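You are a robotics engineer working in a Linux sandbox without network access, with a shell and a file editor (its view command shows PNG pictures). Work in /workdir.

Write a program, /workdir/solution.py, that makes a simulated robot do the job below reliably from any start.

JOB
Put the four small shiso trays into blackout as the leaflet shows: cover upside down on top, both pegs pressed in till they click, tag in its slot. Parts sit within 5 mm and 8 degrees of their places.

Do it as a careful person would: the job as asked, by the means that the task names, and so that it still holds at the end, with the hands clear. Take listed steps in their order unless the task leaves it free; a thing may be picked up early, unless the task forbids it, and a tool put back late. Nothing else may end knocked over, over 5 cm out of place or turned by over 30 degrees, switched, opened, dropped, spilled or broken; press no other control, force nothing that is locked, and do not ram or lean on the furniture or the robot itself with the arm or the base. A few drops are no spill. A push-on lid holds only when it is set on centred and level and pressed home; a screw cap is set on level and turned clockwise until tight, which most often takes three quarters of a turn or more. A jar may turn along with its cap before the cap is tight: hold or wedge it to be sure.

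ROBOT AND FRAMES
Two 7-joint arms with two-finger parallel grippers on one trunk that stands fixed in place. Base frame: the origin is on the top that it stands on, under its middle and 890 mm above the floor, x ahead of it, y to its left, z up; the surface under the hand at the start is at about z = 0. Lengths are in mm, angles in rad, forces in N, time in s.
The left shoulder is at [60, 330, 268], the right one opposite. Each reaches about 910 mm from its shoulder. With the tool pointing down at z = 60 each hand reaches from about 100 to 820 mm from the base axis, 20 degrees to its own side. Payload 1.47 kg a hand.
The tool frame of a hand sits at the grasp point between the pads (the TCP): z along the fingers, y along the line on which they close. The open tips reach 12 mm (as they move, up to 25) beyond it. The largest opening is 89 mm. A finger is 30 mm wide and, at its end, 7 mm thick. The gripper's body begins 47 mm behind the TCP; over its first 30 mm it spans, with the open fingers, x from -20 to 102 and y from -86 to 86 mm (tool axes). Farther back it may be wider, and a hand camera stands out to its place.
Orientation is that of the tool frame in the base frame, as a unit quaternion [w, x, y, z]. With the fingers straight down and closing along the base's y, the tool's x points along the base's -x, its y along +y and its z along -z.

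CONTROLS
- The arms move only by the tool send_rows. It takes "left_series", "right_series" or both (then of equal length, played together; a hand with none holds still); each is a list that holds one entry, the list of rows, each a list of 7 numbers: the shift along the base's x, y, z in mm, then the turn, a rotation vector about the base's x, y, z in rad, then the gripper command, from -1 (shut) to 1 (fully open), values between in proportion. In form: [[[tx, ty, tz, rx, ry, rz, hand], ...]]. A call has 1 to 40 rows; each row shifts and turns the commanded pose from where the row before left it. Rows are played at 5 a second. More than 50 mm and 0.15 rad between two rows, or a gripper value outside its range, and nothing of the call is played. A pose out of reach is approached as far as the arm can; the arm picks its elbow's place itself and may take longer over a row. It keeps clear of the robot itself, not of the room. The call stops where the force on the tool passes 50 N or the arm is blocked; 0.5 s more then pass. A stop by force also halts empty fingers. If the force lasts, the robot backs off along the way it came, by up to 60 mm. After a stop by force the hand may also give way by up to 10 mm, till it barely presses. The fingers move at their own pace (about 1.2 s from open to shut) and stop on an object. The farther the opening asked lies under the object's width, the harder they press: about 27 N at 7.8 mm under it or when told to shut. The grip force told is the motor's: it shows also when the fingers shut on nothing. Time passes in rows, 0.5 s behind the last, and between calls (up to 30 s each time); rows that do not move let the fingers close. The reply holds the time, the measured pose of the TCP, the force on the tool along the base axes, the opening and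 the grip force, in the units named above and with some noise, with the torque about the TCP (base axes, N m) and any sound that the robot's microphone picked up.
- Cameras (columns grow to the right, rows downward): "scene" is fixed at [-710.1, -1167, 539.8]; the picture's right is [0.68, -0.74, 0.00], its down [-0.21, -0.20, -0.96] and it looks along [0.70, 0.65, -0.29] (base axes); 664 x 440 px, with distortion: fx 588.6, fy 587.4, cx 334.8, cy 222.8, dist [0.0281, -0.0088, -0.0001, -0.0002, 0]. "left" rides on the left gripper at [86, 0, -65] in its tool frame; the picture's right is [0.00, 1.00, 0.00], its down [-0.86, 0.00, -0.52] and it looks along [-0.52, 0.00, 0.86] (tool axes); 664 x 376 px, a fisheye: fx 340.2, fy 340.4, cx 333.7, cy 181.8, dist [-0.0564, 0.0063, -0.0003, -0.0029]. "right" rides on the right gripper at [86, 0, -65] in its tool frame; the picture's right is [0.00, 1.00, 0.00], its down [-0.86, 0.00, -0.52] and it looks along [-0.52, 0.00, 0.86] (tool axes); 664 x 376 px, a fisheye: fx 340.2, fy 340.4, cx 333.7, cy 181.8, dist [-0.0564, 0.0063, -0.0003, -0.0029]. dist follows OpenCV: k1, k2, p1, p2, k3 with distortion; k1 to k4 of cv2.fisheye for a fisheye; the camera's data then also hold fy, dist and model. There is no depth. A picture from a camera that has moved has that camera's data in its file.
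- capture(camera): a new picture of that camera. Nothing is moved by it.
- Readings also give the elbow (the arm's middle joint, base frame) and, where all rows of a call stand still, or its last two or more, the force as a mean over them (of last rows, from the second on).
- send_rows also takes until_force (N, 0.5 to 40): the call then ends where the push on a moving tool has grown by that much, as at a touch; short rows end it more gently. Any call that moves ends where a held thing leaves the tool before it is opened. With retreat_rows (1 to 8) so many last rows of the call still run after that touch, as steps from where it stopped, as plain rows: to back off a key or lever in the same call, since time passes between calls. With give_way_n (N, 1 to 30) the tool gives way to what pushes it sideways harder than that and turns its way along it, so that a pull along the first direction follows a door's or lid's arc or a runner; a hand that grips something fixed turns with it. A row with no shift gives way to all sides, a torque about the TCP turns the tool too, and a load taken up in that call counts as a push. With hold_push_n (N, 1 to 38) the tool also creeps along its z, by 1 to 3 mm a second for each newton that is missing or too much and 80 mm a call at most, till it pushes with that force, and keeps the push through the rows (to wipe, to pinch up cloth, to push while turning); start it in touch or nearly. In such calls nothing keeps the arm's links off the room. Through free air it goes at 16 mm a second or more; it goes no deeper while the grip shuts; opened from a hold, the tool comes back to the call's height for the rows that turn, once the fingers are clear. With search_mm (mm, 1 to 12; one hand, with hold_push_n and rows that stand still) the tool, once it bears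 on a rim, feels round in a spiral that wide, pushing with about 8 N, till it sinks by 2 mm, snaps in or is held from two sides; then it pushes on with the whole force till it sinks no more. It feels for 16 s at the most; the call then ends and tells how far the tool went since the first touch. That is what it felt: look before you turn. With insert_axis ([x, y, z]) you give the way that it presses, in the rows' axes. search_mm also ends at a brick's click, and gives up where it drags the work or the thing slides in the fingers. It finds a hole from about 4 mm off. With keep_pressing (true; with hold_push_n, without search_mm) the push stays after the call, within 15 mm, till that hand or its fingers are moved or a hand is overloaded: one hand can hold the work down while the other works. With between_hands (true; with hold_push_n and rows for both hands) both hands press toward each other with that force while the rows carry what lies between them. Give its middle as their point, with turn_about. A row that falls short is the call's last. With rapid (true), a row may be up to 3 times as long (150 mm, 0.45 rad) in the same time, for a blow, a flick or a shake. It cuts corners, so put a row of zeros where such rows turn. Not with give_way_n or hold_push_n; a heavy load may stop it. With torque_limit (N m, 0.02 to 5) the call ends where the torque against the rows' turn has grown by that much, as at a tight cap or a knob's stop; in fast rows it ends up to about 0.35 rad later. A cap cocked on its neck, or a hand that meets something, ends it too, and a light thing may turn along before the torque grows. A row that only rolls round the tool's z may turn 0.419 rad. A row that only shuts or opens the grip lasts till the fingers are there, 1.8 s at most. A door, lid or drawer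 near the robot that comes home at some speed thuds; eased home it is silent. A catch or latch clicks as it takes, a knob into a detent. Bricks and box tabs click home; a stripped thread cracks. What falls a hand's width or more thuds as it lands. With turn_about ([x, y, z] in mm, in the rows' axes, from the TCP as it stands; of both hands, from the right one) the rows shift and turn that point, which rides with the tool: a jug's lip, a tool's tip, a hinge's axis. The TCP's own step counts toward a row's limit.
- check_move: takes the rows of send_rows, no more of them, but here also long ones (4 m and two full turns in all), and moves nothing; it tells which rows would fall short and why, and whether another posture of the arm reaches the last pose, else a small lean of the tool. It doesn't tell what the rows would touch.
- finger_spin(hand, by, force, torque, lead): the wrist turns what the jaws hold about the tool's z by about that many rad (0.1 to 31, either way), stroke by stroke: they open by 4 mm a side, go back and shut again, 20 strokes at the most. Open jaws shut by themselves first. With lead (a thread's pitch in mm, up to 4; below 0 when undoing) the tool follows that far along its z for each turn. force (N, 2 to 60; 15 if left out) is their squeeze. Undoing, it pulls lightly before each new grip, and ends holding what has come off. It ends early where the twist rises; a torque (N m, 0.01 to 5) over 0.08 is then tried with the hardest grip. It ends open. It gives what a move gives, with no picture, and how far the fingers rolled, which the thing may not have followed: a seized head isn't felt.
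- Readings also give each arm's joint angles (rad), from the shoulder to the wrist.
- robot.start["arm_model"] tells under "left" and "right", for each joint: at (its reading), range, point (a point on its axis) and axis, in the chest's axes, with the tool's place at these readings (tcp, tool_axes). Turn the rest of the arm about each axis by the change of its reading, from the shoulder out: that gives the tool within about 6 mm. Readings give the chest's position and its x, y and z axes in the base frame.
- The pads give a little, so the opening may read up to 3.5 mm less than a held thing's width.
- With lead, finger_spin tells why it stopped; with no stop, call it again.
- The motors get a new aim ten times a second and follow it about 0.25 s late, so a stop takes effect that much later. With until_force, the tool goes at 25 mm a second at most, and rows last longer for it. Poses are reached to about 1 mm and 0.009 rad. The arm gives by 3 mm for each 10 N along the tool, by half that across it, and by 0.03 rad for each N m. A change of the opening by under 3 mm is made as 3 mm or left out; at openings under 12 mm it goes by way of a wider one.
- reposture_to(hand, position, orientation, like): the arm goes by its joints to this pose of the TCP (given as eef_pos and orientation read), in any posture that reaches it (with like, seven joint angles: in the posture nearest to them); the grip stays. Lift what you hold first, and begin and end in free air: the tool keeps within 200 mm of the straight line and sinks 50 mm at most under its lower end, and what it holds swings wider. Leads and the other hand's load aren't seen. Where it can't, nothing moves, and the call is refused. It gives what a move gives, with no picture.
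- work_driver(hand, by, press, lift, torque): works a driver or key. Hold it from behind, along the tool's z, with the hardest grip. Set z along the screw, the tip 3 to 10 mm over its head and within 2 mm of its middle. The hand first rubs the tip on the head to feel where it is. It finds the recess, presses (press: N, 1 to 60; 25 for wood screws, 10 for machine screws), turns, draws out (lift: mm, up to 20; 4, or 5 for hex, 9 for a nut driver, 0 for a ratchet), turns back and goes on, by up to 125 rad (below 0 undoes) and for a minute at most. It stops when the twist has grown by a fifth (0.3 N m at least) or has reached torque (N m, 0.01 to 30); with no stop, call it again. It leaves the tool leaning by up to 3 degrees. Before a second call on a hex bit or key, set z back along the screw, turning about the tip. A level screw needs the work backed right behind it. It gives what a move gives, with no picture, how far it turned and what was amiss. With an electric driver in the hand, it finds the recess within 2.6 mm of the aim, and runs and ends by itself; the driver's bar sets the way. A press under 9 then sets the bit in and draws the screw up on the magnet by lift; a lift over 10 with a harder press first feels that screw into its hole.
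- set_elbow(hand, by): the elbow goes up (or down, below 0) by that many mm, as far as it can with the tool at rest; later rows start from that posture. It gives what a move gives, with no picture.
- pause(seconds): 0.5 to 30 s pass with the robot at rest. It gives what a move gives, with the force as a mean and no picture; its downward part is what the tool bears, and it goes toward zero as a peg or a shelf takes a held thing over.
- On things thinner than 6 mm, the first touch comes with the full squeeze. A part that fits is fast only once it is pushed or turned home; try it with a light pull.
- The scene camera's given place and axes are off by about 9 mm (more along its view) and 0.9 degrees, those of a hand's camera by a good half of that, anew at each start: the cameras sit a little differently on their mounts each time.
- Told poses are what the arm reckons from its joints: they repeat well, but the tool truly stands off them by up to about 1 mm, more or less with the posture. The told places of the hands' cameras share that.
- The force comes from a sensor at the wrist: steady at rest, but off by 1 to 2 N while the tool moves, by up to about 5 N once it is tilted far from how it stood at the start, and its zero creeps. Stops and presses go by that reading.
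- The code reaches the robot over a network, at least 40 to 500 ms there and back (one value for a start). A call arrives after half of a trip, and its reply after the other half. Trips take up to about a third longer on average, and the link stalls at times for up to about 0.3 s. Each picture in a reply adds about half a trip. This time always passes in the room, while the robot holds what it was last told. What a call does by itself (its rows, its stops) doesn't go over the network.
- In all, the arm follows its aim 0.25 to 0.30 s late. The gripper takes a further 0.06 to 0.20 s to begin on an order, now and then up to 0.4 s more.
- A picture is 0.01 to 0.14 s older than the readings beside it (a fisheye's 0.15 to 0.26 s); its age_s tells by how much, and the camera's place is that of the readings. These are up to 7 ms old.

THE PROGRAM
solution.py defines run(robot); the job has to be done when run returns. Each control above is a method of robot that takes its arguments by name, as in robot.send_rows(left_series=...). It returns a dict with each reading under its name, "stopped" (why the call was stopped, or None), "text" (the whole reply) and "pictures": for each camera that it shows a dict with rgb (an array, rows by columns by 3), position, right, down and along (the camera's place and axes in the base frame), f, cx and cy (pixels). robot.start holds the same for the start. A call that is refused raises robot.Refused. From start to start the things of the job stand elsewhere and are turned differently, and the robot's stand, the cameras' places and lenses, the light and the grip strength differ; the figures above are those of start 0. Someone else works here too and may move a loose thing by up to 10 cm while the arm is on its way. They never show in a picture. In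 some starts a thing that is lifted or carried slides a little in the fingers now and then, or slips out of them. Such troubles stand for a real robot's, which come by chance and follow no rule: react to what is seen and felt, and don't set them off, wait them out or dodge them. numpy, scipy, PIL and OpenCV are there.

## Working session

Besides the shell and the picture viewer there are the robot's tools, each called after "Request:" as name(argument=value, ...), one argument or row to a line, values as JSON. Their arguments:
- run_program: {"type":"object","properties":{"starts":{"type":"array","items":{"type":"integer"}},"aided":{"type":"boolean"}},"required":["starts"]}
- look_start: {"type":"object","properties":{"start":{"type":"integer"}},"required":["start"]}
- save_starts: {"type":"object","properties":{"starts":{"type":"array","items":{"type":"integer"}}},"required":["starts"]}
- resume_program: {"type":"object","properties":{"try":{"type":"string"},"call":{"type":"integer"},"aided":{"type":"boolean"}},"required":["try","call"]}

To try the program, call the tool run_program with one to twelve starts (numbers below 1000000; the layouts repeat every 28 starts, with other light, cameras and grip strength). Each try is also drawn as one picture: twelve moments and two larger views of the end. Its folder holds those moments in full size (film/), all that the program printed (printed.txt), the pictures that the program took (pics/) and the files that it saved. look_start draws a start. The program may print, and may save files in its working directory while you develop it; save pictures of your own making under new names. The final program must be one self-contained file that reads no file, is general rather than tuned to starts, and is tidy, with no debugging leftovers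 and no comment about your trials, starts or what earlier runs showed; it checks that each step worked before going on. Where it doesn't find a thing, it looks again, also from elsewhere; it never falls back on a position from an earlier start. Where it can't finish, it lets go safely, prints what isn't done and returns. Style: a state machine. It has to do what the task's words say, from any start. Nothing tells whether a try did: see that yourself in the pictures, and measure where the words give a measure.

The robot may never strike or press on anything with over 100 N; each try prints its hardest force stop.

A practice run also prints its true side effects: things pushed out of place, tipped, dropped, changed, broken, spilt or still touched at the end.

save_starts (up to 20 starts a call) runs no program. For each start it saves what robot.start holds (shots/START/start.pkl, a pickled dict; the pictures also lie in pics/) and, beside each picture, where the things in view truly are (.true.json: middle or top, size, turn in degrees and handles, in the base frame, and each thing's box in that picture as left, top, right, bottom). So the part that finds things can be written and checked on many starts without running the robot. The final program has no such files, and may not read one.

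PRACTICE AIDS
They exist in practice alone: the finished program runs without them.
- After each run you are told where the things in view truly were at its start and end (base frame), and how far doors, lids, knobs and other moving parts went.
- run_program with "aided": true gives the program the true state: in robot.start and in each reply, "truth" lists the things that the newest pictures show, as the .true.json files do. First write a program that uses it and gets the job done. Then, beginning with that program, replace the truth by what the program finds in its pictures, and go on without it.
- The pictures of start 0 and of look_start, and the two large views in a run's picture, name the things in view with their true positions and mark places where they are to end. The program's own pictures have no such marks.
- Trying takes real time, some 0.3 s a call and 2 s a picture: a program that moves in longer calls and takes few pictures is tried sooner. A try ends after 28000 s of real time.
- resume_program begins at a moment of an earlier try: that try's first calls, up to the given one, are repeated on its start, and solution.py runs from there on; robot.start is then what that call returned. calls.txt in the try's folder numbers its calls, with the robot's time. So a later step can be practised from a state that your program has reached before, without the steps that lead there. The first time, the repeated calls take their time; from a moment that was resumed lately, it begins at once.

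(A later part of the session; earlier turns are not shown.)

```bash
cd /workdir; wc -l src/*.py; cat tools/mk.sh; cat src/a_head.py
```

```text
   135 src/a_head.py
   395 src/b_arm.py
   272 src/c_parts.py
   121 src/d_shapes.py
   506 src/e_eyes.py
   380 src/f_plans.py
   454 src/g_job.py
  2263 total
#!/bin/bash
# dev build: src + dev helpers + given files
cd /workdir; cat src/[a-y]_*.py tools/dev.py ${@:-exp.py} > solution.py; python3 -c "import ast;ast.parse(open('solution.py').read())"
"""Blackout set: four shiso trays into the watering tray, the cover upside down on top,
two pegs pressed home and the crop tag in its slot.

Lengths are in mm and angles in rad. A pose is a pair (position, rotation matrix) in the base frame.
"""
import collections
import functools
import itertools

import cv2
import numpy as np
from scipy.linalg import block_diag
from scipy.optimize import minimize
from scipy.spatial import ConvexHull
from scipy.spatial.transform import Rotation

DEG = np.pi / 180
X, Y, Z = np.eye(3)
DOWN = np.diag([-1.0, 1.0, -1.0])
SIDES = ("left", "right")


class Trouble(Exception):
    """A step did not work; the state machine decides how to go on."""


class Unreachable(Trouble):
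    """No clear way was found for a move."""


class Slipped(Trouble):
    """A held thing left the fingers."""


class Moved(Trouble):
    """A thing is not where the plan expected it."""


# ---------------------------------------------------------------- geometry

def vec(*values):
    return np.array(values, float)


def unit(v):
    return v / np.linalg.norm(v, axis=-1, keepdims=True)


def turn(rotvec):
    return Rotation.from_rotvec(rotvec).as_matrix()


def rotvec(matrix):
    return Rotation.from_matrix(matrix).as_rotvec()


def heading(angle):
    return vec(np.cos(angle), np.sin(angle), 0)


def bearing(v):
    return np.arctan2(v[1], v[0])


def wrap(angle, period=2 * np.pi):
    return (angle + period / 2) % period - period / 2


def tool_axes(along, closing):
    """Tool orientation whose fingers point `along` and close along `closing`."""
    z = unit(along)
    y = unit(closing - z * (closing @ z))
    return np.column_stack([np.cross(y, z), y, z])


def pointing_down(yaw):
    return turn(Z * yaw) @ DOWN


def compose(a, b):
    return a[0] + a[1] @ b[0], a[1] @ b[1]


def inverse(a):
    return -a[1].T @ a[0], a[1].T


def shifted(pose, offset):
    return pose[0] + offset, pose[1]


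def backed(pose, distance):
    """A tool pose drawn back along the fingers."""
    return pose[0] - pose[1][:, 2] * distance, pose[1]


def at_height(pose, z):
    return vec(pose[0][0], pose[0][1], z), pose[1]


def level(position, yaw):
    return np.array(position, float), turn(Z * yaw)


def yaw_of(pose):
    return bearing(pose[1][:, 0])


def between(a, b, fraction):
    return a[0] + (b[0] - a[0]) * fraction, turn(rotvec(b[1] @ a[1].T) * fraction) @ a[1]


def pieces(a, b, step, angle):
    """How many even steps lead from one pose to the other."""
    return int(np.ceil(max(1, np.linalg.norm(b[0] - a[0]) / step, np.linalg.norm(rotvec(b[1] @ a[1].T)) / angle)))


def apart(a, b):
    """How far two poses differ, with 0.01 rad counted as a millimetre."""
    return max(np.linalg.norm(a[0] - b[0]), 100 * np.linalg.norm(rotvec(a[1] @ b[1].T)))


class Box:
    """An obstacle: a box with rounded edges."""

    def __init__(self, centre, size, radius=0.0, axes=np.eye(3)):
        self.centre, self.size, self.radius, self.axes = vec(*centre), vec(*size), radius, axes
        self.half = np.maximum(self.size / 2 - radius, 0)

    def placed(self, pose):
        return Box(pose[0] + pose[1] @ self.centre, self.size, self.radius, pose[1] @ self.axes)

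    def distance(self, points):
        d = np.abs((points - self.centre) @ self.axes) - self.half
        return np.linalg.norm(np.maximum(d, 0), axis=-1) + np.minimum(d.max(-1), 0) - self.radius
```

```bash
cd /workdir; cat src/f_plans.py
```

```text
# ---------------------------------------------------------------- planning the steps
# The choice of each option is a function that gives its path for the scene as last seen.

# By how much the fingers open wider than what they are to grip.
PLAY = {"pot": 26, "cover": 14.5, "peg": 8, "tag": 11}
POT_OPENING, EAR_OPENING = KNOB_WIDTH + PLAY["pot"], EAR_WIDTH + PLAY["cover"]
LOADS = {"pot": POT_SPHERES, "cover": COVER_SPHERES, "peg": PEG_SPHERES, "tag": TAG_SPHERES}
READY, CARRY_HEIGHT = 65.0, 100.0
# Pinched by an ear, the cover turns in the fingers under its weight; friction holds it between two angles.
DROOP, HANGING = 64 * DEG, 97 * DEG
# Pinched deep by upright fingers, it sags by this much and locks.
SAG = 20 * DEG
COVER_HANG, TRIP_OVERLAP = EAR_END + HOLE, 5.0
RAISED, TRIPPED = 6, 11
EASY = 3.3
# A peg that is let go with its point raised by this much comes to lie.
TIPPING = 35 * DEG
Flip = collections.namedtuple("Flip", "sign lean half tilt drag reach end last_tilt skew long_way bends height")


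def option(path_of, penalty, *arguments):
    def choice():
        return path_of(*arguments)
    choice.arguments = arguments
    return choice, choice(), penalty


def visit(tool):
    """Tool poses: ready, at work, withdrawn."""
    return [shifted(tool, Z * READY), tool, shifted(tool, Z * READY)]


def pick_and_place(start, goal, grasp, lift, detour=0.0):
    """Tool poses: ready, grasp, lifted, on the way, over the goal, at the goal, withdrawn."""
    first, last = compose(start, grasp), compose(goal, grasp)
    up, over = (shifted(tool, Z * max(lift - part[0][2], 45)) for tool, part in ((first, start), (last, goal)))
    return [shifted(first, Z * READY), first, up, shifted(between(up, over, 0.5), X * detour), over, last, shifted(last, Z * READY)]


def raising(cover, lean, tilt, drag):
    """Stations (cover, grasp angle) on which its +y ear is lifted round the other one, which follows by `drag`, till it hangs.

    The fingers start `tilt` off upright, leaning away from the cover, and end leaning by `lean` toward its open side."""
    (position, axes), up = cover, cover[1][2, 2] > 0
    sense, droop = (1, DROOP) if up else (-1, np.pi - HANGING)
    foot = position + axes @ (vec(0, -158, -TRAY_DEPTH) if up else vec(0, -EAR_END, 0))
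    chord, out = position + axes @ PIVOT - foot, unit(axes[:, 1] * [1, 1, 0])
    slope, rise, roll = np.arcsin(unit(chord)[2]), np.arcsin(axes[2, 1]), -np.arctan(axes[2, 0] / axes[2, 2])
    first = np.clip(sense * (90 * DEG - tilt - rise), -112 * DEG, 35 * DEG)
    stations = [(cover, first)]
    for fraction, free in ((0.35, False), (0.7, False), (1, False), (1, True)):
        angle = slope + max(droop - slope, 0) * fraction
        length = np.interp(fraction, [0, 1], [np.linalg.norm(chord), COVER_HANG + 12])
        pivot = foot + (out * np.cos(angle) + Z * np.sin(angle)) * length + out * drag * fraction
        if free:
            pivot[2] = max(foot[2], 75 if leans(cover) else BOARD_TOP) + COVER_HANG + 25
        grasp = np.clip(first - sense * (angle - rise), -90 * DEG, 35 * DEG)
        stations.append((raised(pivot, -out * sense, angle if up else np.pi - angle, roll * (1 - fraction)), grasp))
    return stations + [(raised(pivot, -out * sense, HANGING), hanging_grasp(lean))]


def hanging_grasp(lean):
    return lean + 90 * DEG - HANGING


def laying(tray, lean, end, tilt, skew):
    """Stations on which the hanging cover trips over the end of one ear of the tray and comes down toward `end`.

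    With `skew` it comes down turned about that ear's hole."""
    facing = turn(Z * skew) @ tray[1][:, 1] * end
    trip, stations = tray[0] - tray[1][:, 1] * end * HOLE - facing * (EAR_END - HOLE), []
    for angle, back in zip(vec(83, 83, 68, 52, 36, 22, 10, abs(skew) / DEG / 8) * DEG, (22, 0, 0, 0, 0, 0, 0, 0)):
        length = COVER_HANG - np.interp(angle / DEG, [20, 60], [0, TRIP_OVERLAP])
        pivot = trip + (facing * np.cos(angle) + Z * np.sin(angle)) * length + (Z * np.cos(angle) - facing * np.sin(angle)) * EAR_THICK / 2
        grasp = np.interp(angle / DEG, [0, 83], [tilt - 90 * DEG, hanging_grasp(lean)])
        stations.append((raised(pivot - facing * back, facing, np.pi - angle), grasp))
    return stations


def swing_between(a, b, long_way):
    swing = wrap(bearing(b[1][:, 2]) - bearing(a[1][:, 2]))
    return swing - 2 * np.pi * np.sign(swing) * long_way


def carrying(first, last, long_way, bends, height):
    """Stations between two hanging ones, with the cover's lower end at `height`.

    `bends` has two rows (x, y, turn) by which the way leaves the straight one."""
    (a, angle), (b, _) = first, last
    swing = swing_between(a, b, long_way)
    return [((vec(*(a[0] + (b[0] - a[0]) * f)[:2] + bend[:2], height + EAR_END), turn(Z * (swing * f + bend[2])) @ a[1]), angle)
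            for f, bend in zip((0, 1 / 3, 2 / 3, 1), np.pad(bends, ((1, 1), (0, 0))))]


def ear_path(stations, sign, reach=EAR_REACH):
    poses = [compose(pose, ear_grasp(angle, sign, reach)) for pose, angle in stations]
    return [shifted(poses[0], Z * READY), *poses, shifted(poses[-1], Z * READY)]


def peg_pinches(peg):
    """Sets of (grasp, penalty) by which a loose peg is moved, each with the width that it grips; the plainest first."""
    lean = peg_lean(peg)
    ways = [(0, 2, HEAD_WIDTH)] + [(90 * DEG, height, HEAD_LENGTH + SHANK_LENGTH) for height in (2, BOARD_TOP + 1.5) if abs(lean) < 15 * DEG]
    for tilt, (angle, height, width) in itertools.product(vec(0, 25, 45) * DEG, ways):
        offsets = (0, -6, 6, -11, 11) if tilt == 0 else (0, -3, 3)
        yield [(compose(leaning(-lean), peg_pinch(angle + half, offset, tilt, sign, height)), abs(offset) / 25)
               for offset in offsets for sign in (1, -1) for half in ((0, np.pi) if tilt else (0,))], width


def tag_pinches():
    """The same for the tag: by its faces, by the plate's edges or by the stem."""
    yield [(face_grasp(angle * DEG, sign), 0) for angle in range(0, 360, 30) for sign in (1, -1)], TAG_THICK
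    for tilts in ((0,), (20, -20), (40, -40)):
        yield [(lying_tag_grasp(tilt * DEG, sign), 0) for tilt in tilts for sign in (1, -1)], TAG_WIDTH
        yield [(lying_tag_grasp(tilt * DEG, sign, np.interp(tilt, [-20, 0, 20], [8, 5, 17]), STEM_WIDTH), 0.5) for tilt in tilts for sign in (1, -1)], STEM_WIDTH


def room_for(spheres, obstacles):
    return min((box.distance(spheres[:, :3]) - spheres[:, 3]).min() for box in obstacles)


def cheapest(plans, count=6):
    return list(itertools.islice(plans, count))


def cost_of(pair):
    return pair[0].cost + pair[1].cost + 0.1 * np.abs(pair[0].exit - pair[1].entry).max()


class Planner:
    """Finds clear paths for each step, cheapest first."""

    def __init__(self, link, scene):
        self.link, self.scene = link, scene
        self.arms = list(link.arms.values())

    def supposing(self, name, pose):
        """A planner for the scene with one thing elsewhere."""
        return Planner(self.link, Scene(self.scene, **{name: pose}))

    def either_arm(self, options, obstacles, opening, guesses=8):
        return sorted((p for arm in self.arms for p in arm.plans(options, obstacles, opening, guesses=guesses)), key=lambda p: p.cost)

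    def transfers(self, options, obstacles, opening, load_of):
        """The best ways to carry a part along paths from `pick_and_place`."""
        return cheapest(p for p in self.either_arm(options, obstacles, opening) if p.carries(load_of(p), 2, 4, obstacles))

    def view(self, arms, target, distance, azimuths, slants):
        """Ways to have a hand's camera look at a point, so far off the vertical; the azimuth is the side on which it rides."""
        def path(azimuth, slant):
            axes = turn(Z * azimuth) @ turn(Y * (slant - CAMERA_SLANT)) @ np.diag([1.0, -1.0, -1.0])
            return [(target - axes @ (CAMERA_PLACE + distance * CAMERA_AIM), axes)]

        options = [option(path, k / 2, azimuth * DEG, slant * DEG) for azimuth in azimuths for k, slant in enumerate(slants)]
        return sorted((p for arm in arms for p in arm.plans(options, self.scene.obstacles(), FULL_OPENING, guesses=16)), key=lambda p: p.cost)

    def pot(self, colour):
        scene = self.scene

        def path(azimuth, tilt, sign, quarter, detour):
            grasp = compose(level([0, 0, 0], azimuth), knob_grasp(tilt, sign))
            return pick_and_place(scene[colour], spun(scene.seat(colour), quarter), grasp, CARRY_HEIGHT, detour)

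        def load_of(plan):
            return placed(POT_SPHERES, compose(inverse(plan.path[1]), scene[colour]))

        twist = yaw_of(scene[colour]) - yaw_of(scene["tray"])
        quarters = [q for q in np.arange(4) * 90 * DEG if abs(wrap(q - twist)) < 130 * DEG]
        for tilts, detours in (([0], [0, -80]), ([0, 25 * DEG], [0, 110]), ([0, 25 * DEG, 40 * DEG], [-150, 0, 200])):
            options = [option(path, tilt + abs(detour) / 400 + 0.2 * abs(wrap(quarter - twist)), azimuth, tilt, sign, quarter, detour)
                       for azimuth in np.arange(0, 360, 30) * DEG for tilt in tilts for sign in ((1, -1) if tilt else (1,))
                       for quarter in quarters for detour in detours]
            plans = self.transfers(options, scene.obstacles(colour), POT_OPENING, load_of)
            if plans and (plans[0].cost < 1.6 or len(tilts) > 1):
                break
        return plans

    def lay_downs(self):
        """Each (arm, sign, lean, end, tilt, skew) with which the hanging cover can be laid on the tray."""
        obstacles, found = self.scene.obstacles("ears", "cover"), []
        for skews in ([0], [-5 * DEG, 5 * DEG], [-10 * DEG, 10 * DEG]):
            for arm, sign, lean in itertools.product(self.arms, (1, -1), vec(-20, 5, 30) * DEG):
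                options = [(way, ear_path(laying(self.scene["tray"], lean, *way), sign)[1:], 0)
                           for way in itertools.product((1, -1), (0, 25 * DEG), skews)]
                load = placed(COVER_SPHERES, inverse(ear_grasp(hanging_grasp(lean), sign)))
                ways = {p.choice for p in arm.plans(options, obstacles, EAR_OPENING, guesses=20) if p.carries(load, 0, 1, [])}
                found += [(arm, sign, lean, *way) for way in sorted(ways)]
            if found:
                break
        return found

    def raisings(self, covers, arm, sign, lean, drags=(0,)):
        """Plans to raise the cover from any of these poses; their choice is (index, half turn, tilt, drag, reach of the fingers)."""
        if covers[0][1][2, 2] > 0:
            tilts, reaches = (55, 65, 35, 80) if leans(covers[0]) else (55, 65), (EAR_REACH,)
        else:
            tilts, reaches = (0, 25, 50) if leans(covers[0]) else (0, 25), (EAR_REACH, 5.5, 2.8)
        options = [((k, half, tilt, drag, reach), ear_path(raising(spun(covers[k], half), lean, tilt, drag), sign, reach)[:-1], (tilt - tilts[0] * DEG))
                   for k, half, tilt, drag, reach in itertools.product(range(len(covers)), (0, np.pi), vec(*tilts) * DEG, drags, reaches)]
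        return arm.plans(options, self.scene.obstacles("ears", "cover"), EAR_OPENING, guesses=20 if len(covers) == 1 else 4)

    def cover(self, lay_downs, drags=(0,), rounds=8):
        """Ways to raise the cover by an ear till it hangs, carry it over and lay it down with the open side on the tray."""
        scene, rng = self.scene, self.link.rng
        obstacles, hindrances = scene.obstacles("ears", "cover"), scene.obstacles("cover") + ROBOT_STAND

        def stations(flip):
            rise = raising(spun(scene["cover"], flip.half), flip.lean, flip.tilt, flip.drag)
            fall = laying(scene["tray"], flip.lean, flip.end, flip.last_tilt, flip.skew)
            return rise + carrying(rise[-1], fall[0], flip.long_way, flip.bends, flip.height) + fall

        def path(flip):
            return ear_path(stations(flip), flip.sign, flip.reach)

        def free(poses):
            swept = [placed(COVER_SPHERES, between(a, b, f)) for a, b in zip(poses, poses[1:]) for f in np.linspace(0, 1, 5)]
            return room_for(np.vstack(swept), hindrances) > 0

        def clear_of_arms(plan):
            flip, = plan.choice.arguments
            return plan.carries(placed(COVER_SPHERES, inverse(ear_grasp(hanging_grasp(flip.lean), flip.sign))), RAISED, TRIPPED, [])

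        ends = []
        for grip, falls in itertools.groupby(lay_downs, lambda way: way[:3]):
            deepest = {way[:3]: way for way in sorted(p.choice[1:] for p in self.raisings([scene["cover"]], *grip, drags))}
            ends += [(*grip, *rise, *fall[3:]) for fall in falls for rise in deepest.values()]
        plans = []
        for attempt in range(rounds if ends else 0):
            bends = (rng.normal(0, 1, (2, 3)) * vec(70, 50, 0.4) + vec(30, 0, 0)) * (attempt % 4 > 0)
            options = {arm: [] for arm in self.arms}
            for (arm, *way), long_way in itertools.product(ends, (False, True)):
                for height in (40, 100, 160):
                    flip = Flip(*way, long_way, bends, height)
                    poses = [pose for pose, _ in stations(flip)[RAISED - 1:TRIPPED]]
                    swing = abs(swing_between(poses[0], poses[-1], long_way))
                    if swing < 4.8 and free(poses[:-1]):
                        length = sum(np.linalg.norm(a[0] - b[0]) for a, b in zip(poses, poses[1:])) + 3 * abs(flip.drag)
                        options[arm].append(option(path, swing / 5 + length / 800 + (flip.tilt + flip.last_tilt - 1) * 1.2 + EAR_REACH - flip.reach, flip))
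                        break
            for arm in self.arms:
                plans += cheapest(filter(clear_of_arms, arm.plans(options[arm], obstacles, EAR_OPENING)), 2)
            if plans and min(p.cost for p in plans) < 2.8 + 0.15 * attempt:
                break
        return sorted(plans, key=lambda p: p.cost)

    def free_spots(self, name, xs, yaws, room):
        """Poses on the board with room to spare for a lying peg, the open cover, or the tag as it rests now."""
        scene, part = self.scene, self.scene[name]
        axes = LYING if name in PEGS else np.eye(3) if name == "cover" else scene.resting(name, part)[1]
        spots = [scene.resting(name, compose(scene["board"], (vec(x, y, 0), turn(Z * yaw) @ axes)))
                 for x in xs for y in np.arange(-420, 421, 60) for yaw in yaws]
        others = scene.obstacles(name, "board") + scene.fittings()
        return [spot for spot in spots if room_for(placed(LOADS[kind(name)], spot), others) > room
                and np.linalg.norm(spot[0] - part[0]) + 100 * np.linalg.norm(rotvec(spot[1] @ part[1].T)) > 25]

    def cover_shift(self, lay_downs):
        """Ways to carry the cover, open side up, to a place from which it can be laid on the tray."""
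        scene, now = self.scene, self.scene["cover"]
        spots = self.free_spots("cover", (-20, 30), np.arange(0, 180, 22.5) * DEG, 12)
        ease = {}
        for grip in {way[:3] for way in lay_downs} if spots else ():
            for p in self.raisings(spots, *grip):
                ease[p.choice[0]] = min(p.cost, ease.get(p.choice[0], np.inf))

        def path(k, half, goal_half, sign, lift):
            grasp = ear_grasp(90 * DEG, sign, 11, -3.5)
            return pick_and_place(spun(scene["cover"], half), spun(spots[k], goal_half), grasp, lift)

        def load_of(plan):
            held = inverse(ear_grasp(90 * DEG, plan.choice.arguments[3], 11, -3.5))
            sagging = compose(held, (PIVOT - turn(X * SAG) @ PIVOT, turn(X * SAG)))
            return np.vstack([placed(COVER_SPHERES, held), placed(COVER_SPHERES, sagging)])

        best = sorted(ease, key=lambda k: ease[k] + np.linalg.norm(spots[k][0] - now[0]) / 500)
        for k in best[:14]:
            options = [option(path, abs(wrap(yaw_of(now) + half - yaw_of(spots[k]) - goal_half)) / 3 + lift / 200, k, half, goal_half, sign, lift)
                       for half in (0, np.pi) for goal_half in (0, np.pi) for sign in (1, -1) for lift in (170, 235)]
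            plans = self.transfers(options, scene.obstacles("ears", "cover"), EAR_OPENING, load_of)
            if plans and self.supposing("cover", spots[k]).cover(lay_downs, rounds=4):
                return plans
        return []

    def picks(self, name, grasps, width, turns=((0, 0),)):
        """The best plans to take a small part, in one list for each arm and each of the pairs (grasp, penalty).

        The turns are pairs (angle about the part's z, penalty)."""
        def path(grasp, angle):
            return visit(compose(spun(self.scene[name], angle), grasp))

        options = [option(path, penalty + cost, grasp, angle) for grasp, penalty in grasps for angle, cost in turns]
        groups = collections.defaultdict(list)
        for plan in self.either_arm(options, self.scene.obstacles(name), width + PLAY[kind(name)], 12):
            groups[plan.arm, id(plan.choice.arguments[0])].append(plan)
        return [cheapest(plans, 3) for plans in groups.values()]

    def pinches(self, name):
        """Such lists for a part that is only to be moved."""
        part, found = self.scene[name], []
        turns = [(angle * DEG, 0) for angle in (range(0, 360, 30) if name in PEGS and peg_lean(part) > 80 * DEG else [0])]
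        for grasps, width in tag_pinches() if name == "tag" else peg_pinches(part):
            found += self.picks(name, grasps, width, turns)
            if sum(plans[0].cost < EASY / 2 for plans in found) > (20 if len(turns) > 1 else 1):
                break
        return sorted(found, key=lambda plans: plans[0].cost)[:24]

    def deliveries(self, name, picks, goal, turns=((0, 0),)):
        """Pairs of a pick and a plan that sets the part at `goal()`; the arm may change its posture in between."""
        def path(grasp, angle):
            return visit(compose(spun(goal(), angle), grasp))

        obstacles, pairs = self.scene.obstacles(name, "ears"), []
        for plans in picks:
            options = [option(path, cost, plans[0].choice.arguments[0], angle) for angle, cost in turns]
            pairs += itertools.product(plans, cheapest(plans[0].arm.plans(options, obstacles, plans[0].opening), 3))
        return sorted(pairs, key=cost_of)

    def upright(self, name, goal):
        """Ways to stand a peg or the tag in the hole where it has the pose `goal()` once it is home."""
        def grasps(grasp, tilts, penalty):
            return [(grasp(tilt * DEG, sign), tilt * penalty) for tilt in tilts for sign in (1, -1)]

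        if name == "tag":
            turns = [(0, 0), (np.pi, 0)]
            if lies(self.scene[name]):
                return self.deliveries(name, self.picks(name, grasps(lying_tag_grasp, (32, 45, 56), 0), TAG_WIDTH), goal, turns)
            return self.deliveries(name, self.picks(name, grasps(standing_tag_grasp, (0, 20, 35, 50, 62), 1 / 40), TAG_THICK, turns), goal, turns)
        if stands(self.scene[name]):
            picks = self.picks(name, grasps(standing_peg_grasp, (0, 22, 45), 1 / 30), HEAD_WIDTH, [(angle * DEG, 0) for angle in range(0, 360, 30)])
        else:
            picks = self.picks(name, grasps(lying_peg_grasp, (32, 45), 0), HEAD_WIDTH)
        turns = [(angle * DEG, abs(angle) / 80) for angle in range(-120, 121, 20)]
        return self.deliveries(name, picks, lambda: shifted(goal(), Z * PEG_PROUD), turns)

    def shift(self, name, goal):
        """Ways to lay a loose peg or the tag at a place from which it can be stood at `goal()`; a leaning peg tips over there."""
        part, picks = self.scene[name], self.pinches(name)
        lean = np.clip(peg_lean(part), -TIPPING, TIPPING) * (name in PEGS)
        spots = self.free_spots(name, (-50, 30), np.arange(0, 360, 90) * DEG, 70) if picks else []
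        spots.sort(key=lambda spot: np.linalg.norm(spot[0] - goal()[0]) + np.linalg.norm(spot[0] - part[0]) / 2)
        ways = []
        for spot in spots[:48]:
            onward = self.supposing(name, spot).upright(name, goal)
            if onward and cost_of(onward[0]) < EASY - 0.3:
                pairs = self.deliveries(name, picks, functools.partial(shifted, compose(spot, leaning(lean)), Z * 9 * abs(lean) / TIPPING))
                ways += [pairs] * bool(pairs)
                if len(ways) > 3 or pairs and cost_of(pairs[0]) < EASY:
                    break
        return min(ways, key=lambda pairs: cost_of(pairs[0]), default=[])

    def drag(self, name, goal):
        """Ways to draw a lying part, under the shut fingers' tips, to where they get round it; a peg slides lengthwise."""
        scene, part, ledge = self.scene, self.scene[name], max(self.scene.ledge(name), 0)

        def path(way, lead, azimuth, tilt, sign):
            middle = plate(scene[name]) if name == "tag" else scene[name][0] + scene[name][1] @ HEAD_MIDDLE
            tool = compose(level(middle + unit(way) * lead, azimuth), tips_on(Z * (SMALL[kind(name)] / 2 + ledge + 0.5), tilt, sign))
            return [shifted(tool, Z * READY), tool, shifted(tool, way), shifted(tool, way + Z * READY)]

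        others, options = scene.obstacles(name, "board") + scene.fittings() + ROBOT_STAND, []
        angles = bearing(part[1][:, 2]) + np.arange(0, 360, 30 if name == "tag" else 180) * DEG
        for way in [heading(angle) * length for angle in angles for length in (30, 60) if lies(part)]:
            moved = scene.resting(name, shifted(part, way))
            rooms = [room_for(placed(LOADS[kind(name)], shifted(part, way * f)), others) for f in (0, 0.25, 0.5, 0.75, 1)]
            onward, climb = self.supposing(name, moved), moved[0][2] - part[0][2]
            if min(rooms) > min(rooms[0] - 1, 0) and climb < ledge + 4 and onward.scene.ledge(name) <= 0:
                ease = min((plans[0].cost for plans in onward.pinches(name)), default=np.inf) - min(rooms[-1], 40) / 40 - climb / BOARD_TOP
                options += [option(path, ease + tilt / 20 + lead / 20, way, lead, azimuth * DEG, tilt * DEG, sign) for lead in (0, 11)
                            for azimuth in range(0, 360, 45) for tilt in (0, 20, 40) for sign in (1, -1) if ease < np.inf]
        return cheapest(self.either_arm(options, scene.obstacles(name), 0, 3))

    def press(self, name, end):
        """Ways to press on the head of a peg that stands in its hole."""
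        def path(azimuth, tilt, sign):
            return visit(compose(spun(self.scene.hole(end), azimuth), tips_on(Z * HEAD_LENGTH, tilt, sign)))

        options = [option(path, tilt / 15, azimuth * DEG, tilt * DEG, sign)
                   for azimuth in range(-120, 121, 30) for tilt in (0, 20, 40) for sign in (1, -1)]
        return cheapest(self.either_arm(options, self.scene.obstacles(name), 0))
```

```bash
cd /workdir; cat src/g_job.py
```

```text
# ---------------------------------------------------------------- the job

MOST_TRIES, MOST_TROUBLES = 9, 30
DRAG_REACH, DRAG_DEPTH, DRAGS = 60.0, 5.0, (-70, 70, 140)
ROUND_HOPS = [Z * 0] + [heading(angle * DEG) * r for r, step in ((2.3, 60), (1.2, 120), (4.4, 40), (3.2, 90)) for angle in range(0, 360, step)]
SLOT_HOPS = [vec(x, y, 0) for y in (0, 2, -2, 4, -4) for x in (0, 1.3, -1.3, 2.6, -2.6)]
ALL_ROUND, ASLANT = range(0, 360, 45), (50, 40, 25)
# Views of the left hand, mirrored for the right one: x, y, azimuth of the camera.
OVERVIEW = [(270, 700, 180), (330, 580, 180), (350, 420, 90), (330, 180, 180), (350, 0, -90)]


class Job:
    """The state machine: each state does one step, checks it and returns the next state."""

    def __init__(self, robot):
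        self.link, self.scene = Link(robot), Scene(unseen=level([0, 0, 0], 0))
        self.planner, self.eyes = Planner(self.link, self.scene), Eyes(self.link, self.scene)
        self.tries, self.fumbles, self.views = collections.Counter(), collections.Counter(), []
        self.done = set()   # the steps that were checked and found done
        self.lost = set()   # things that are not where the scene has them
        self.set_in = {}    # the pegs that wait to be pressed, with the end of the tray at which each stands
        self.part = None    # the part that is being worked on
        self.plan = None    # the plan within whose path a hand is
        self.ways = []      # the ways that were chosen for the next state
        self.grasp = None   # the tool's pose in the frame of the held part
        self.trail = []     # poses and postures that lead back to where the held part was taken

    def run(self):
        state, troubles = self.raise_hands, 0
        while state:
            try:
                state = state()
            except Trouble as trouble:
                print(f"{state.__name__}: {trouble}")
                troubles += 1
                if isinstance(trouble, Slipped) and self.plan and len(self.plan.arm.load):
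                    self.note_drop()
                if state == self.give_up:
                    return
                state = self.give_up if troubles > MOST_TROUBLES else self.choose if isinstance(trouble, Moved) else self.recover

    # ------------------------------------------------------------ states

    def raise_hands(self):
        for arm in self.planner.arms:
            arm.move(at_height(arm.pose, max(arm.pose[0][2], 360)))
        return self.survey

    def survey(self):
        """Looks over the whole top with both hands, from other sides too if need be, and finds the large things."""
        for attempt in range(3):
            self.views += self.overview(attempt)
            missing = self.eyes.survey(self.views)
            if not missing:
                break
        if set(missing) & {"board", *PARTS}:
            print("Not found:", ", ".join(missing))
            return self.give_up
        del self.scene["unseen"]
        self.scene["tag"] = self.scene.holder()
        return self.calibrate

    def calibrate(self):
        """Each hand sees the same thing from near by and from several sides, which shows how its camera sits."""
        for arm in self.planner.arms:
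            distances = {name: np.linalg.norm((self.scene[name][0] - arm.chain.base)[:2]) for name in ("tray", *SEATS, "cover")}
            name = min(distances, key=lambda name: abs(distances[name] - 350) - 150 * (name == "tray"))
            for azimuth in (0, 120, 240):
                self.views += self.shoot([arm], self.scene[name][0], 240, range(azimuth, azimuth + 80, 25), (12, 25, 0))
        self.eyes.calibrate(self.views)
        self.lost |= set(self.eyes.discover(PEGS, self.views))
        self.done.add("survey")
        return self.choose

    def choose(self):
        """The first step of the leaflet that is not done; before that, what is missed has to be found."""
        steps = [("survey", self.calibrate if "tag" in self.scene else self.survey)] + [(colour, self.seat_pot) for colour in SEATS]
        steps += [("pots", self.check_pots), ("cover", self.lay_cover)]
        steps += [(name, self.press_peg) for name in self.set_in] + [(name, self.place_peg) for name in PEGS]
        steps += [("tag", self.place_tag), ("all", self.check_all)]
        steps = [(name, self.find_again) for name in PARTS if name in self.lost] + [step for step in steps if step[0] not in self.done]
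        if not steps:
            return self.finish
        self.part, state = steps[0]
        self.tries[steps[0]] += 1
        return state if self.tries[steps[0]] <= MOST_TRIES else self.give_up

    def find_again(self):
        """Seeks a missed part from above its last place and from all round that, then all over the top."""
        name, eyes, views = self.part, self.eyes, []
        place, attempt = at_height(self.scene.get(name, self.scene.rack(1)), BOARD_TOP + 15)[0], self.tries[name, self.find_again]
        sides = [([attempt * 25 + k * 144 + a for a in (0, 20, -20)], (45, 30, 15)) for k in range(5)]
        if name == "cover":
            self.scene["unseen"] = level([0, 0, 0], 0)
        for azimuths, slants in [(ALL_ROUND, (0, 13, 25)), *sides]:
            views += self.shoot(self.planner.arms, place, 500 if name == "cover" else 300, azimuths, slants)
            seen = eyes.search(name, views, place[:2], (260, 260))
            if merit(seen) > GOOD and (name != "cover" or len(views) > 2):
                break
        else:
            if merit(seen) < FAIR[kind(name)]:
                seen = eyes.search(name, views + self.overview(attempt))
        if eyes.accept(name, seen):
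            self.lost.discard(name)
            self.scene.pop("unseen", None)
        return self.choose

    def seat_pot(self):
        colour = self.part
        if self.scene.seated(colour):
            return self.judge(True)
        plan = self.enter(self.planner.pot(colour))
        arm, path = plan.arm, self.take(plan)
        self.carry(path[2], step=25)
        self.carry(*path[3:5])
        target = self.aim(plan, 5, "tray")
        self.carry(shifted(target, Z * 13), step=20, within=0.5)
        arm.feel(shifted(target, -Z * 3), 3, step=2)
        self.scene[colour] = compose(arm.pose, inverse(self.grasp))
        self.release()
        self.look(arm, "tray", colour)
        return self.judge(self.scene.seated(colour))

    def check_pots(self):
        self.examine("tray", *SEATS)
        self.done -= {colour for colour in SEATS if colour in self.lost or not self.scene.seated(colour)}
        return self.judge(self.done >= set(SEATS))

    def lay_cover(self):
        if self.scene.covered(DRAG_REACH):
            return self.judge(True)
        lay_downs = self.planner.lay_downs()
        plans = self.planner.cover(lay_downs)
        self.ways = self.planner.cover_shift(lay_downs) if not plans and stands(self.scene["cover"]) else []
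        if self.ways:
            return self.shift_cover
        plan = self.enter(plans or self.planner.cover(lay_downs, DRAGS))
        arm, path, (flip,) = plan.arm, self.take(plan), plan.choice.arguments
        self.carry(*path[2:RAISED + 1], step=20, angle=0.08)
        self.carry(*path[RAISED + 1:TRIPPED], step=25, angle=0.1)
        lift = Z * self.gauge_hang(arm, path[TRIPPED])
        self.carry(shifted(path[TRIPPED], lift))
        self.trail = []
        arm.move(*(shifted(pose, lift) for pose in path[TRIPPED + 1:-2]), between(path[-3], path[-2], 0.75), step=15, angle=0.06)
        arm.feel(shifted(path[-2], -Z * 3), 4, step=2)
        self.scene["cover"] = compose(arm.pose, inverse(ear_grasp(flip.last_tilt - 90 * DEG, flip.sign, flip.reach)))
        self.release()
        self.examine("cover")
        self.examine("cover", "tray", slants=ASLANT)
        self.examine("cover", "tray")
        return self.judge(self.scene.covered(DRAG_REACH))

    def shift_cover(self):
        plan = self.enter(self.ways)
        arm, path = plan.arm, self.take(plan)
        self.carry(*path[2:5], step=20, angle=0.08)
        self.carry(shifted(path[5], Z * 15), step=15)
        arm.feel(shifted(path[5], -Z * 3), 4, step=2)
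        self.scene["cover"] = compose(path[5], inverse(self.grasp))
        self.release()
        self.examine("cover")
        return self.choose

    def place_peg(self):
        scene, loose = self.scene, [name for name in PEGS if name not in self.done]
        holes, racks = ([(name, functools.partial(place, end)) for name in loose for end in (1, -1) if scene.peg_in(place(end)) in (None, name)]
                        for place in (scene.hole, scene.rack))
        return self.stand_up(holes, self.peg_to_tray, racks, self.peg_to_rack)

    def place_tag(self):
        if self.scene.tagged():
            return self.judge(True)
        return self.stand_up([("tag", self.scene.slot)], self.insert_tag, [("tag", self.scene.holder)], self.insert_tag)

    def stand_up(self, goals, to_goal, rests, to_rest):
        """Chooses how a small part gets to its goal: straight, or by way of another spot or of the place in which it is kept.

        Goals and rests are pairs (part, function that gives the pose); of standing parts, the one that is harder to place goes first."""
        scene, planner = self.scene, self.planner
        direct = [(name, pairs) for name, goal in goals if (pairs := planner.upright(name, goal))]
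        direct.sort(key=lambda way: -cost_of(way[1][0]) if stands(scene[way[0]]) else cost_of(way[1][0]))
        detours = [([(name, goal) for name, goal in goals if scene.ledge(name) > 0 or self.fumbles[name] > 1], planner.drag, self.drag_part)]
        if not direct or not stands(scene[direct[0][0]]) and cost_of(direct[0][1][0]) > EASY:
            detours += [(goals, planner.shift, self.shift_part), (rests, planner.upright, to_rest), (rests, planner.shift, self.shift_part)]
            detours += [(goals, planner.drag, self.drag_part)] * (not direct)
        for places, ways, state in detours:
            for self.part, place in places:
                self.ways = [] if self.part in PEGS and stands(scene[self.part]) else ways(self.part, place)
                if self.ways:
                    return state
        if not direct:
            raise Unreachable(f"no way to take {self.part}")
        self.part, self.ways = direct[0]
        return to_goal

    def drag_part(self):
        plan = self.enter(self.ways)
        arm, path = plan.arm, self.approach(plan)
        way = path[2][0] - path[1][0]
        if arm.feel(shifted(path[1], -Z * 10), 2, step=2):
            arm.send(arm.rows([shifted(arm.pose, way)], 4, 1), hold_push_n=5, insert_axis=[0, 0, -1])
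            self.scene[self.part] = self.scene.resting(self.part, shifted(self.scene[self.part], way))
        self.fumbles[self.part] = 0
        self.release()
        self.examine(self.part)
        return self.choose

    def shift_part(self):
        place = self.fetch()
        self.carry(shifted(place.path[1], Z * 12), step=20)
        place.arm.feel(shifted(place.path[1], -Z * 4), 3, step=2)
        self.scene[self.part] = compose(place.path[1], inverse(self.grasp))
        self.release()
        self.look(place.arm, self.part)
        return self.choose

    def peg_to_rack(self):
        place = self.fetch()
        self.seek(shifted(self.aim(place, 1, "board"), Z * (SHANK_LENGTH - PEG_PROUD)), SHANK_LENGTH - 2, ROUND_HOPS)
        self.release()
        self.look(place.arm, self.part)
        return self.choose

    def peg_to_tray(self):
        """Puts the peg's point into the cover's hole, draws that over the tray's hole and lets the peg in."""
        name, place = self.part, self.fetch()
        end = min((1, -1), key=lambda end: np.linalg.norm(self.scene.hole(end)[0] - place.path[1][0]))
        rim = shifted(self.aim(place, 1, "cover", "tray"), Z * (SHANK_LENGTH - EAR_THICK - PEG_PROUD))
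        if not self.scene.covered(DRAG_REACH):
            self.done -= set() if self.done & set(PEGS) else {"cover"}
            raise Trouble("the cover is out of place")
        offset = self.scene.cover_hole(end) - self.scene.hole(end)[0]
        hop = self.seek(shifted(rim, offset + Z * EAR_THICK), DRAG_DEPTH + np.clip(offset[2], 0, 4), ROUND_HOPS)
        rim, bulge = shifted(rim, hop / 2), self.scene.hole(end)[1][:, 0] * (offset @ offset) / (16 * HOLE)
        drawn = at_height(rim, max(rim[0][2] + 1.5, place.arm.pose[0][2]))
        place.arm.move(shifted(between(place.arm.pose, drawn, 0.5), bulge), drawn, step=5)
        self.seek(rim, 7.5, ROUND_HOPS)
        self.set_in[name] = end
        self.release()
        self.look(place.arm, "cover", "tray", name)
        return self.choose

    def press_peg(self):
        name, end = self.part, self.set_in.pop(self.part)
        if self.scene.peg_in(self.scene.hole(end)) != name or self.scene.misfit(end) > 7:
            return self.choose
        plan = self.enter(self.planner.press(name, end))
        arm, home = plan.arm, plan.path[1]
        arm.move(shifted(home, Z * 18), step=20, within=0.5)
        touched = arm.feel(shifted(home, -Z * 3), 3, step=1.5)
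        proud = arm.pose[0][2] - home[0][2]
        if touched and (proud < 2.5 or proud < 11 and arm.press(24)):
            self.done.add(name)
            self.scene[name] = self.scene.hole(end)
        self.release()
        self.look(arm, "cover", "tray", name)
        return self.choose

    def insert_tag(self):
        """Lets the tag into the tray's slot, or into its holder on the way there."""
        place = self.fetch()
        arm, home = place.arm, self.aim(place, 1, "tray", "board")
        self.seek(shifted(home, Z * STEM_LENGTH), STEM_LENGTH + 1, [self.scene["tag"][1] @ hop for hop in SLOT_HOPS])
        if arm.pose[0][2] > home[0][2] + 2:
            arm.feel(at_height(arm.pose, home[0][2] - 1), 8, step=1.5)
        self.scene["tag"] = self.scene.resting("tag", self.scene["tag"])
        self.release()
        self.look(arm, "tray", "tag")
        return self.judge(self.scene.tagged())

    def check_all(self):
        scene = self.scene
        self.examine("cover", "tray", *PEGS, slants=ASLANT)
        in_place = {scene.peg_in(scene.hole(1)), scene.peg_in(scene.hole(-1)), scene.tagged() and "tag"} - self.lost
        self.done -= {*PEGS, "tag"} - in_place
        return self.judge(scene.covered(5) and self.done >= {"tag", *PEGS})

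    def recover(self):
        """Puts back what is held, draws the hand away and looks for the part again."""
        self.let_go()
        if "survey" in self.done and self.part not in self.lost:
            self.examine(self.part if self.part in self.scene else "tray")
        return self.choose

    def finish(self):
        for arm in self.planner.arms:
            self.park(arm)
        print("The blackout set is complete.")

    def give_up(self):
        print("Not done:", ", ".join(name for name in (*SEATS, "cover", *PEGS, "tag") if name not in self.done) or "the last check")
        self.let_go()

    # ------------------------------------------------------------ moves that the states share

    def judge(self, worked):
        if worked and self.part not in self.lost:
            self.done.add(self.part)
        return self.choose

    def note_drop(self):
        """The part that left the fingers is to be sought under the hand."""
        pose = compose(self.plan.arm.pose, inverse(self.grasp))
        self.scene[self.part] = pose if kind(self.part) in SMALL else self.scene.resting(self.part, pose)
        self.lost.add(self.part)
        self.trail = []

    def park(self, arm):
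        arm.reposture(PARKED, self.scene.obstacles())

    def enter(self, plans):
        """Parks the other arm and brings a hand to the beginning of the first plan that it can get to."""
        for plan in plans[:5]:
            arm = plan.arm
            try:
                if not self.trail:
                    self.plan = None
                    self.park(arm.other)
                    if abs(arm.asked - plan.opening) > 3:
                        arm.grip(plan.opening)
                arm.reposture(plan.entry, self.scene.obstacles(*([self.part] if self.trail else [])))
                arm.move(plan.path[0])
            except Unreachable as reason:
                print(reason)
                continue
            self.plan = plan
            return plan
        raise Unreachable(f"no clear way for {self.part}")

    def shoot(self, arms, target, distance, azimuths, slants):
        """A list with a view of a point, or an empty one if no hand gets there."""
        plans = self.planner.view(arms, target, distance, azimuths, slants)
        return [self.eyes.picture(self.enter(plans).arm)] if plans else []

    def overview(self, attempt):
        """Views that cover the top, from other sides at each attempt."""
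        return [view for arm, side in zip(self.planner.arms, (1, -1)) for x, y, azimuth in OVERVIEW
                for view in self.shoot([arm], vec(x, y * side, 0), 470, [azimuth * side + attempt * 70 + a for a in (0, 20, -20)], (0, 10))]

    def look(self, arm, *names):
        """Brings the scene up to date from where a hand is; tells whether all in view is about where it was."""
        before = dict(self.scene)
        missed = self.eyes.review(arm, names, self.part if self.trail else None)
        self.lost |= (missed & set(PARTS)) - ({"tray", *SEATS} if self.scene.covered(DRAG_REACH) else set())
        self.scene.update({colour: self.scene.seat(colour) for colour in SEATS if colour in self.done and colour not in names})
        return not self.lost & set(names) and all(np.linalg.norm(self.scene[name][0] - before[name][0]) < 20 for name in before)

    def examine(self, *names, slants=(0, 13, 25)):
        """Looks at things from above the first of them."""
        self.look(self.enter(self.planner.view(self.planner.arms, self.scene[names[0]][0], 330, ALL_ROUND, slants)).arm, *names)

    def approach(self, plan):
        """Looks at the part once more and brings the fingers close over it; returns the path as it then is."""
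        if not self.look(plan.arm, *["board"] * (self.part == "tag"), self.part):
            raise Moved("something is not where it was")
        path = plan.renewed()
        plan.arm.move(path[0], shifted(path[1], Z * 25), within=0.5)
        return path

    def take(self, plan):
        """Grips the part; returns the path on which it is to go."""
        arm, path = plan.arm, self.approach(plan)
        width = plan.opening - PLAY[kind(self.part)]
        blocked = arm.feel(path[1], 5, step=5) and arm.miss(path[1]) > 3
        if blocked or not max(1.2, (HEAD_WIDTH if self.part in PEGS else width) - 3.5) < arm.grip(0) < width + 3.5:
            self.lost.add(self.part)
            self.fumbles[self.part] += 1
            raise Trouble(f"the fingers {'met something above' if blocked else 'missed'} {self.part}, {arm.opening:.0f} mm apart")
        self.grasp = compose(inverse(self.scene[self.part]), path[1])
        arm.load = placed(LOADS[kind(self.part)], inverse(self.grasp))
        self.trail = [path[1]]
        return path

    def carry(self, *poses, **pace):
        self.plan.arm.move(*poses, **pace)
        self.trail += poses

    def fetch(self):
        """Takes a small part and brings it over its goal; returns the plan for setting it down."""
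        pick = self.enter(list(dict.fromkeys(pick for pick, _ in self.ways)))
        self.carry(self.take(pick)[2], step=15)
        self.trail.append(pick.arm.posture)
        place = self.enter([place for first, place in self.ways if first is pick])
        self.trail.append(place.path[0])
        return place

    def watch(self, arm, *names):
        """Looks at how the held part lies in the hand, and at the named things."""
        self.scene[self.part] = compose(arm.pose, inverse(self.grasp))
        self.look(arm, *names)
        self.grasp = compose(inverse(self.scene[self.part]), arm.pose)

    def aim(self, plan, index, *names):
        """Looks at the held part and its goal; returns the pose of that index, corrected for how the part lies in the hand."""
        planned = self.grasp
        self.watch(plan.arm, *names)
        target = compose(compose(plan.choice()[index], inverse(planned)), self.grasp)
        if apart(target, plan.path[index]) > 30 or self.lost & set(names):
            raise Trouble(f"{self.part} or its goal has moved")
        return target

    def seek(self, rim, depth, hops):
        """Lets the held part into a hole, `depth` below the pose in which its end is level with the rim.

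        Where it bears on the rim it tries beside that; returns the hop that let it in."""
        arm = self.plan.arm
        if arm.pose[0][2] > rim[0][2] + 20:
            self.carry(shifted(rim, Z * 12), step=20)
            if arm.feel(shifted(rim, Z * 2), 3, step=3):
                rim = at_height(rim, arm.pose[0][2])
        for hop in hops:
            arm.move(shifted(rim, hop + Z * 1.5), within=0.6)
            arm.feel(shifted(rim, hop - Z * depth), 5, step=1.5)
            if arm.pose[0][2] < rim[0][2] - min(depth / 2, 4):
                self.scene[self.part] = compose(arm.pose, inverse(self.grasp))
                return hop
            arm.move(shifted(rim, hop + Z * 1.5))
        raise Trouble(f"{self.part} does not find its hole")

    def gauge_hang(self, arm, trip):
        """Touches the top with the hanging cover's lower ear; tells by how much the hand has to stay above its plan."""
        if not arm.feel(shifted(trip, -Z * 52), 3, step=5):
            raise Trouble("the cover does not reach the top")
        gaps = arm.pose[0][2] - trip[0][2] + (self.scene["tray"][0][2] - TRIP_OVERLAP - vec(BOARD_TOP, 0)) - 1.2
        return float(np.clip(min(gaps, key=abs), -4, 4))

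    def release(self):
        arm, self.trail = self.plan.arm, []
        arm.load = NO_LOAD
        arm.grip(self.plan.opening)
        arm.move(shifted(arm.pose, Z * READY), step=25)

    def let_go(self):
        """Takes a held part back the way it came, then opens the hand and lifts it."""
        if not self.plan:
            return
        arm = self.plan.arm
        while self.trail:
            station = self.trail.pop()
            if not self.trail:
                arm.feel(station, 4, step=5)
                self.scene[self.part] = compose(arm.pose, inverse(self.grasp))
            elif isinstance(station, np.ndarray):
                arm.reposture(station, self.scene.obstacles(self.part))
            else:
                arm.move(station, step=25, angle=0.1)
        self.release()
        self.plan = None


def run(robot):
    Job(robot).run()
```

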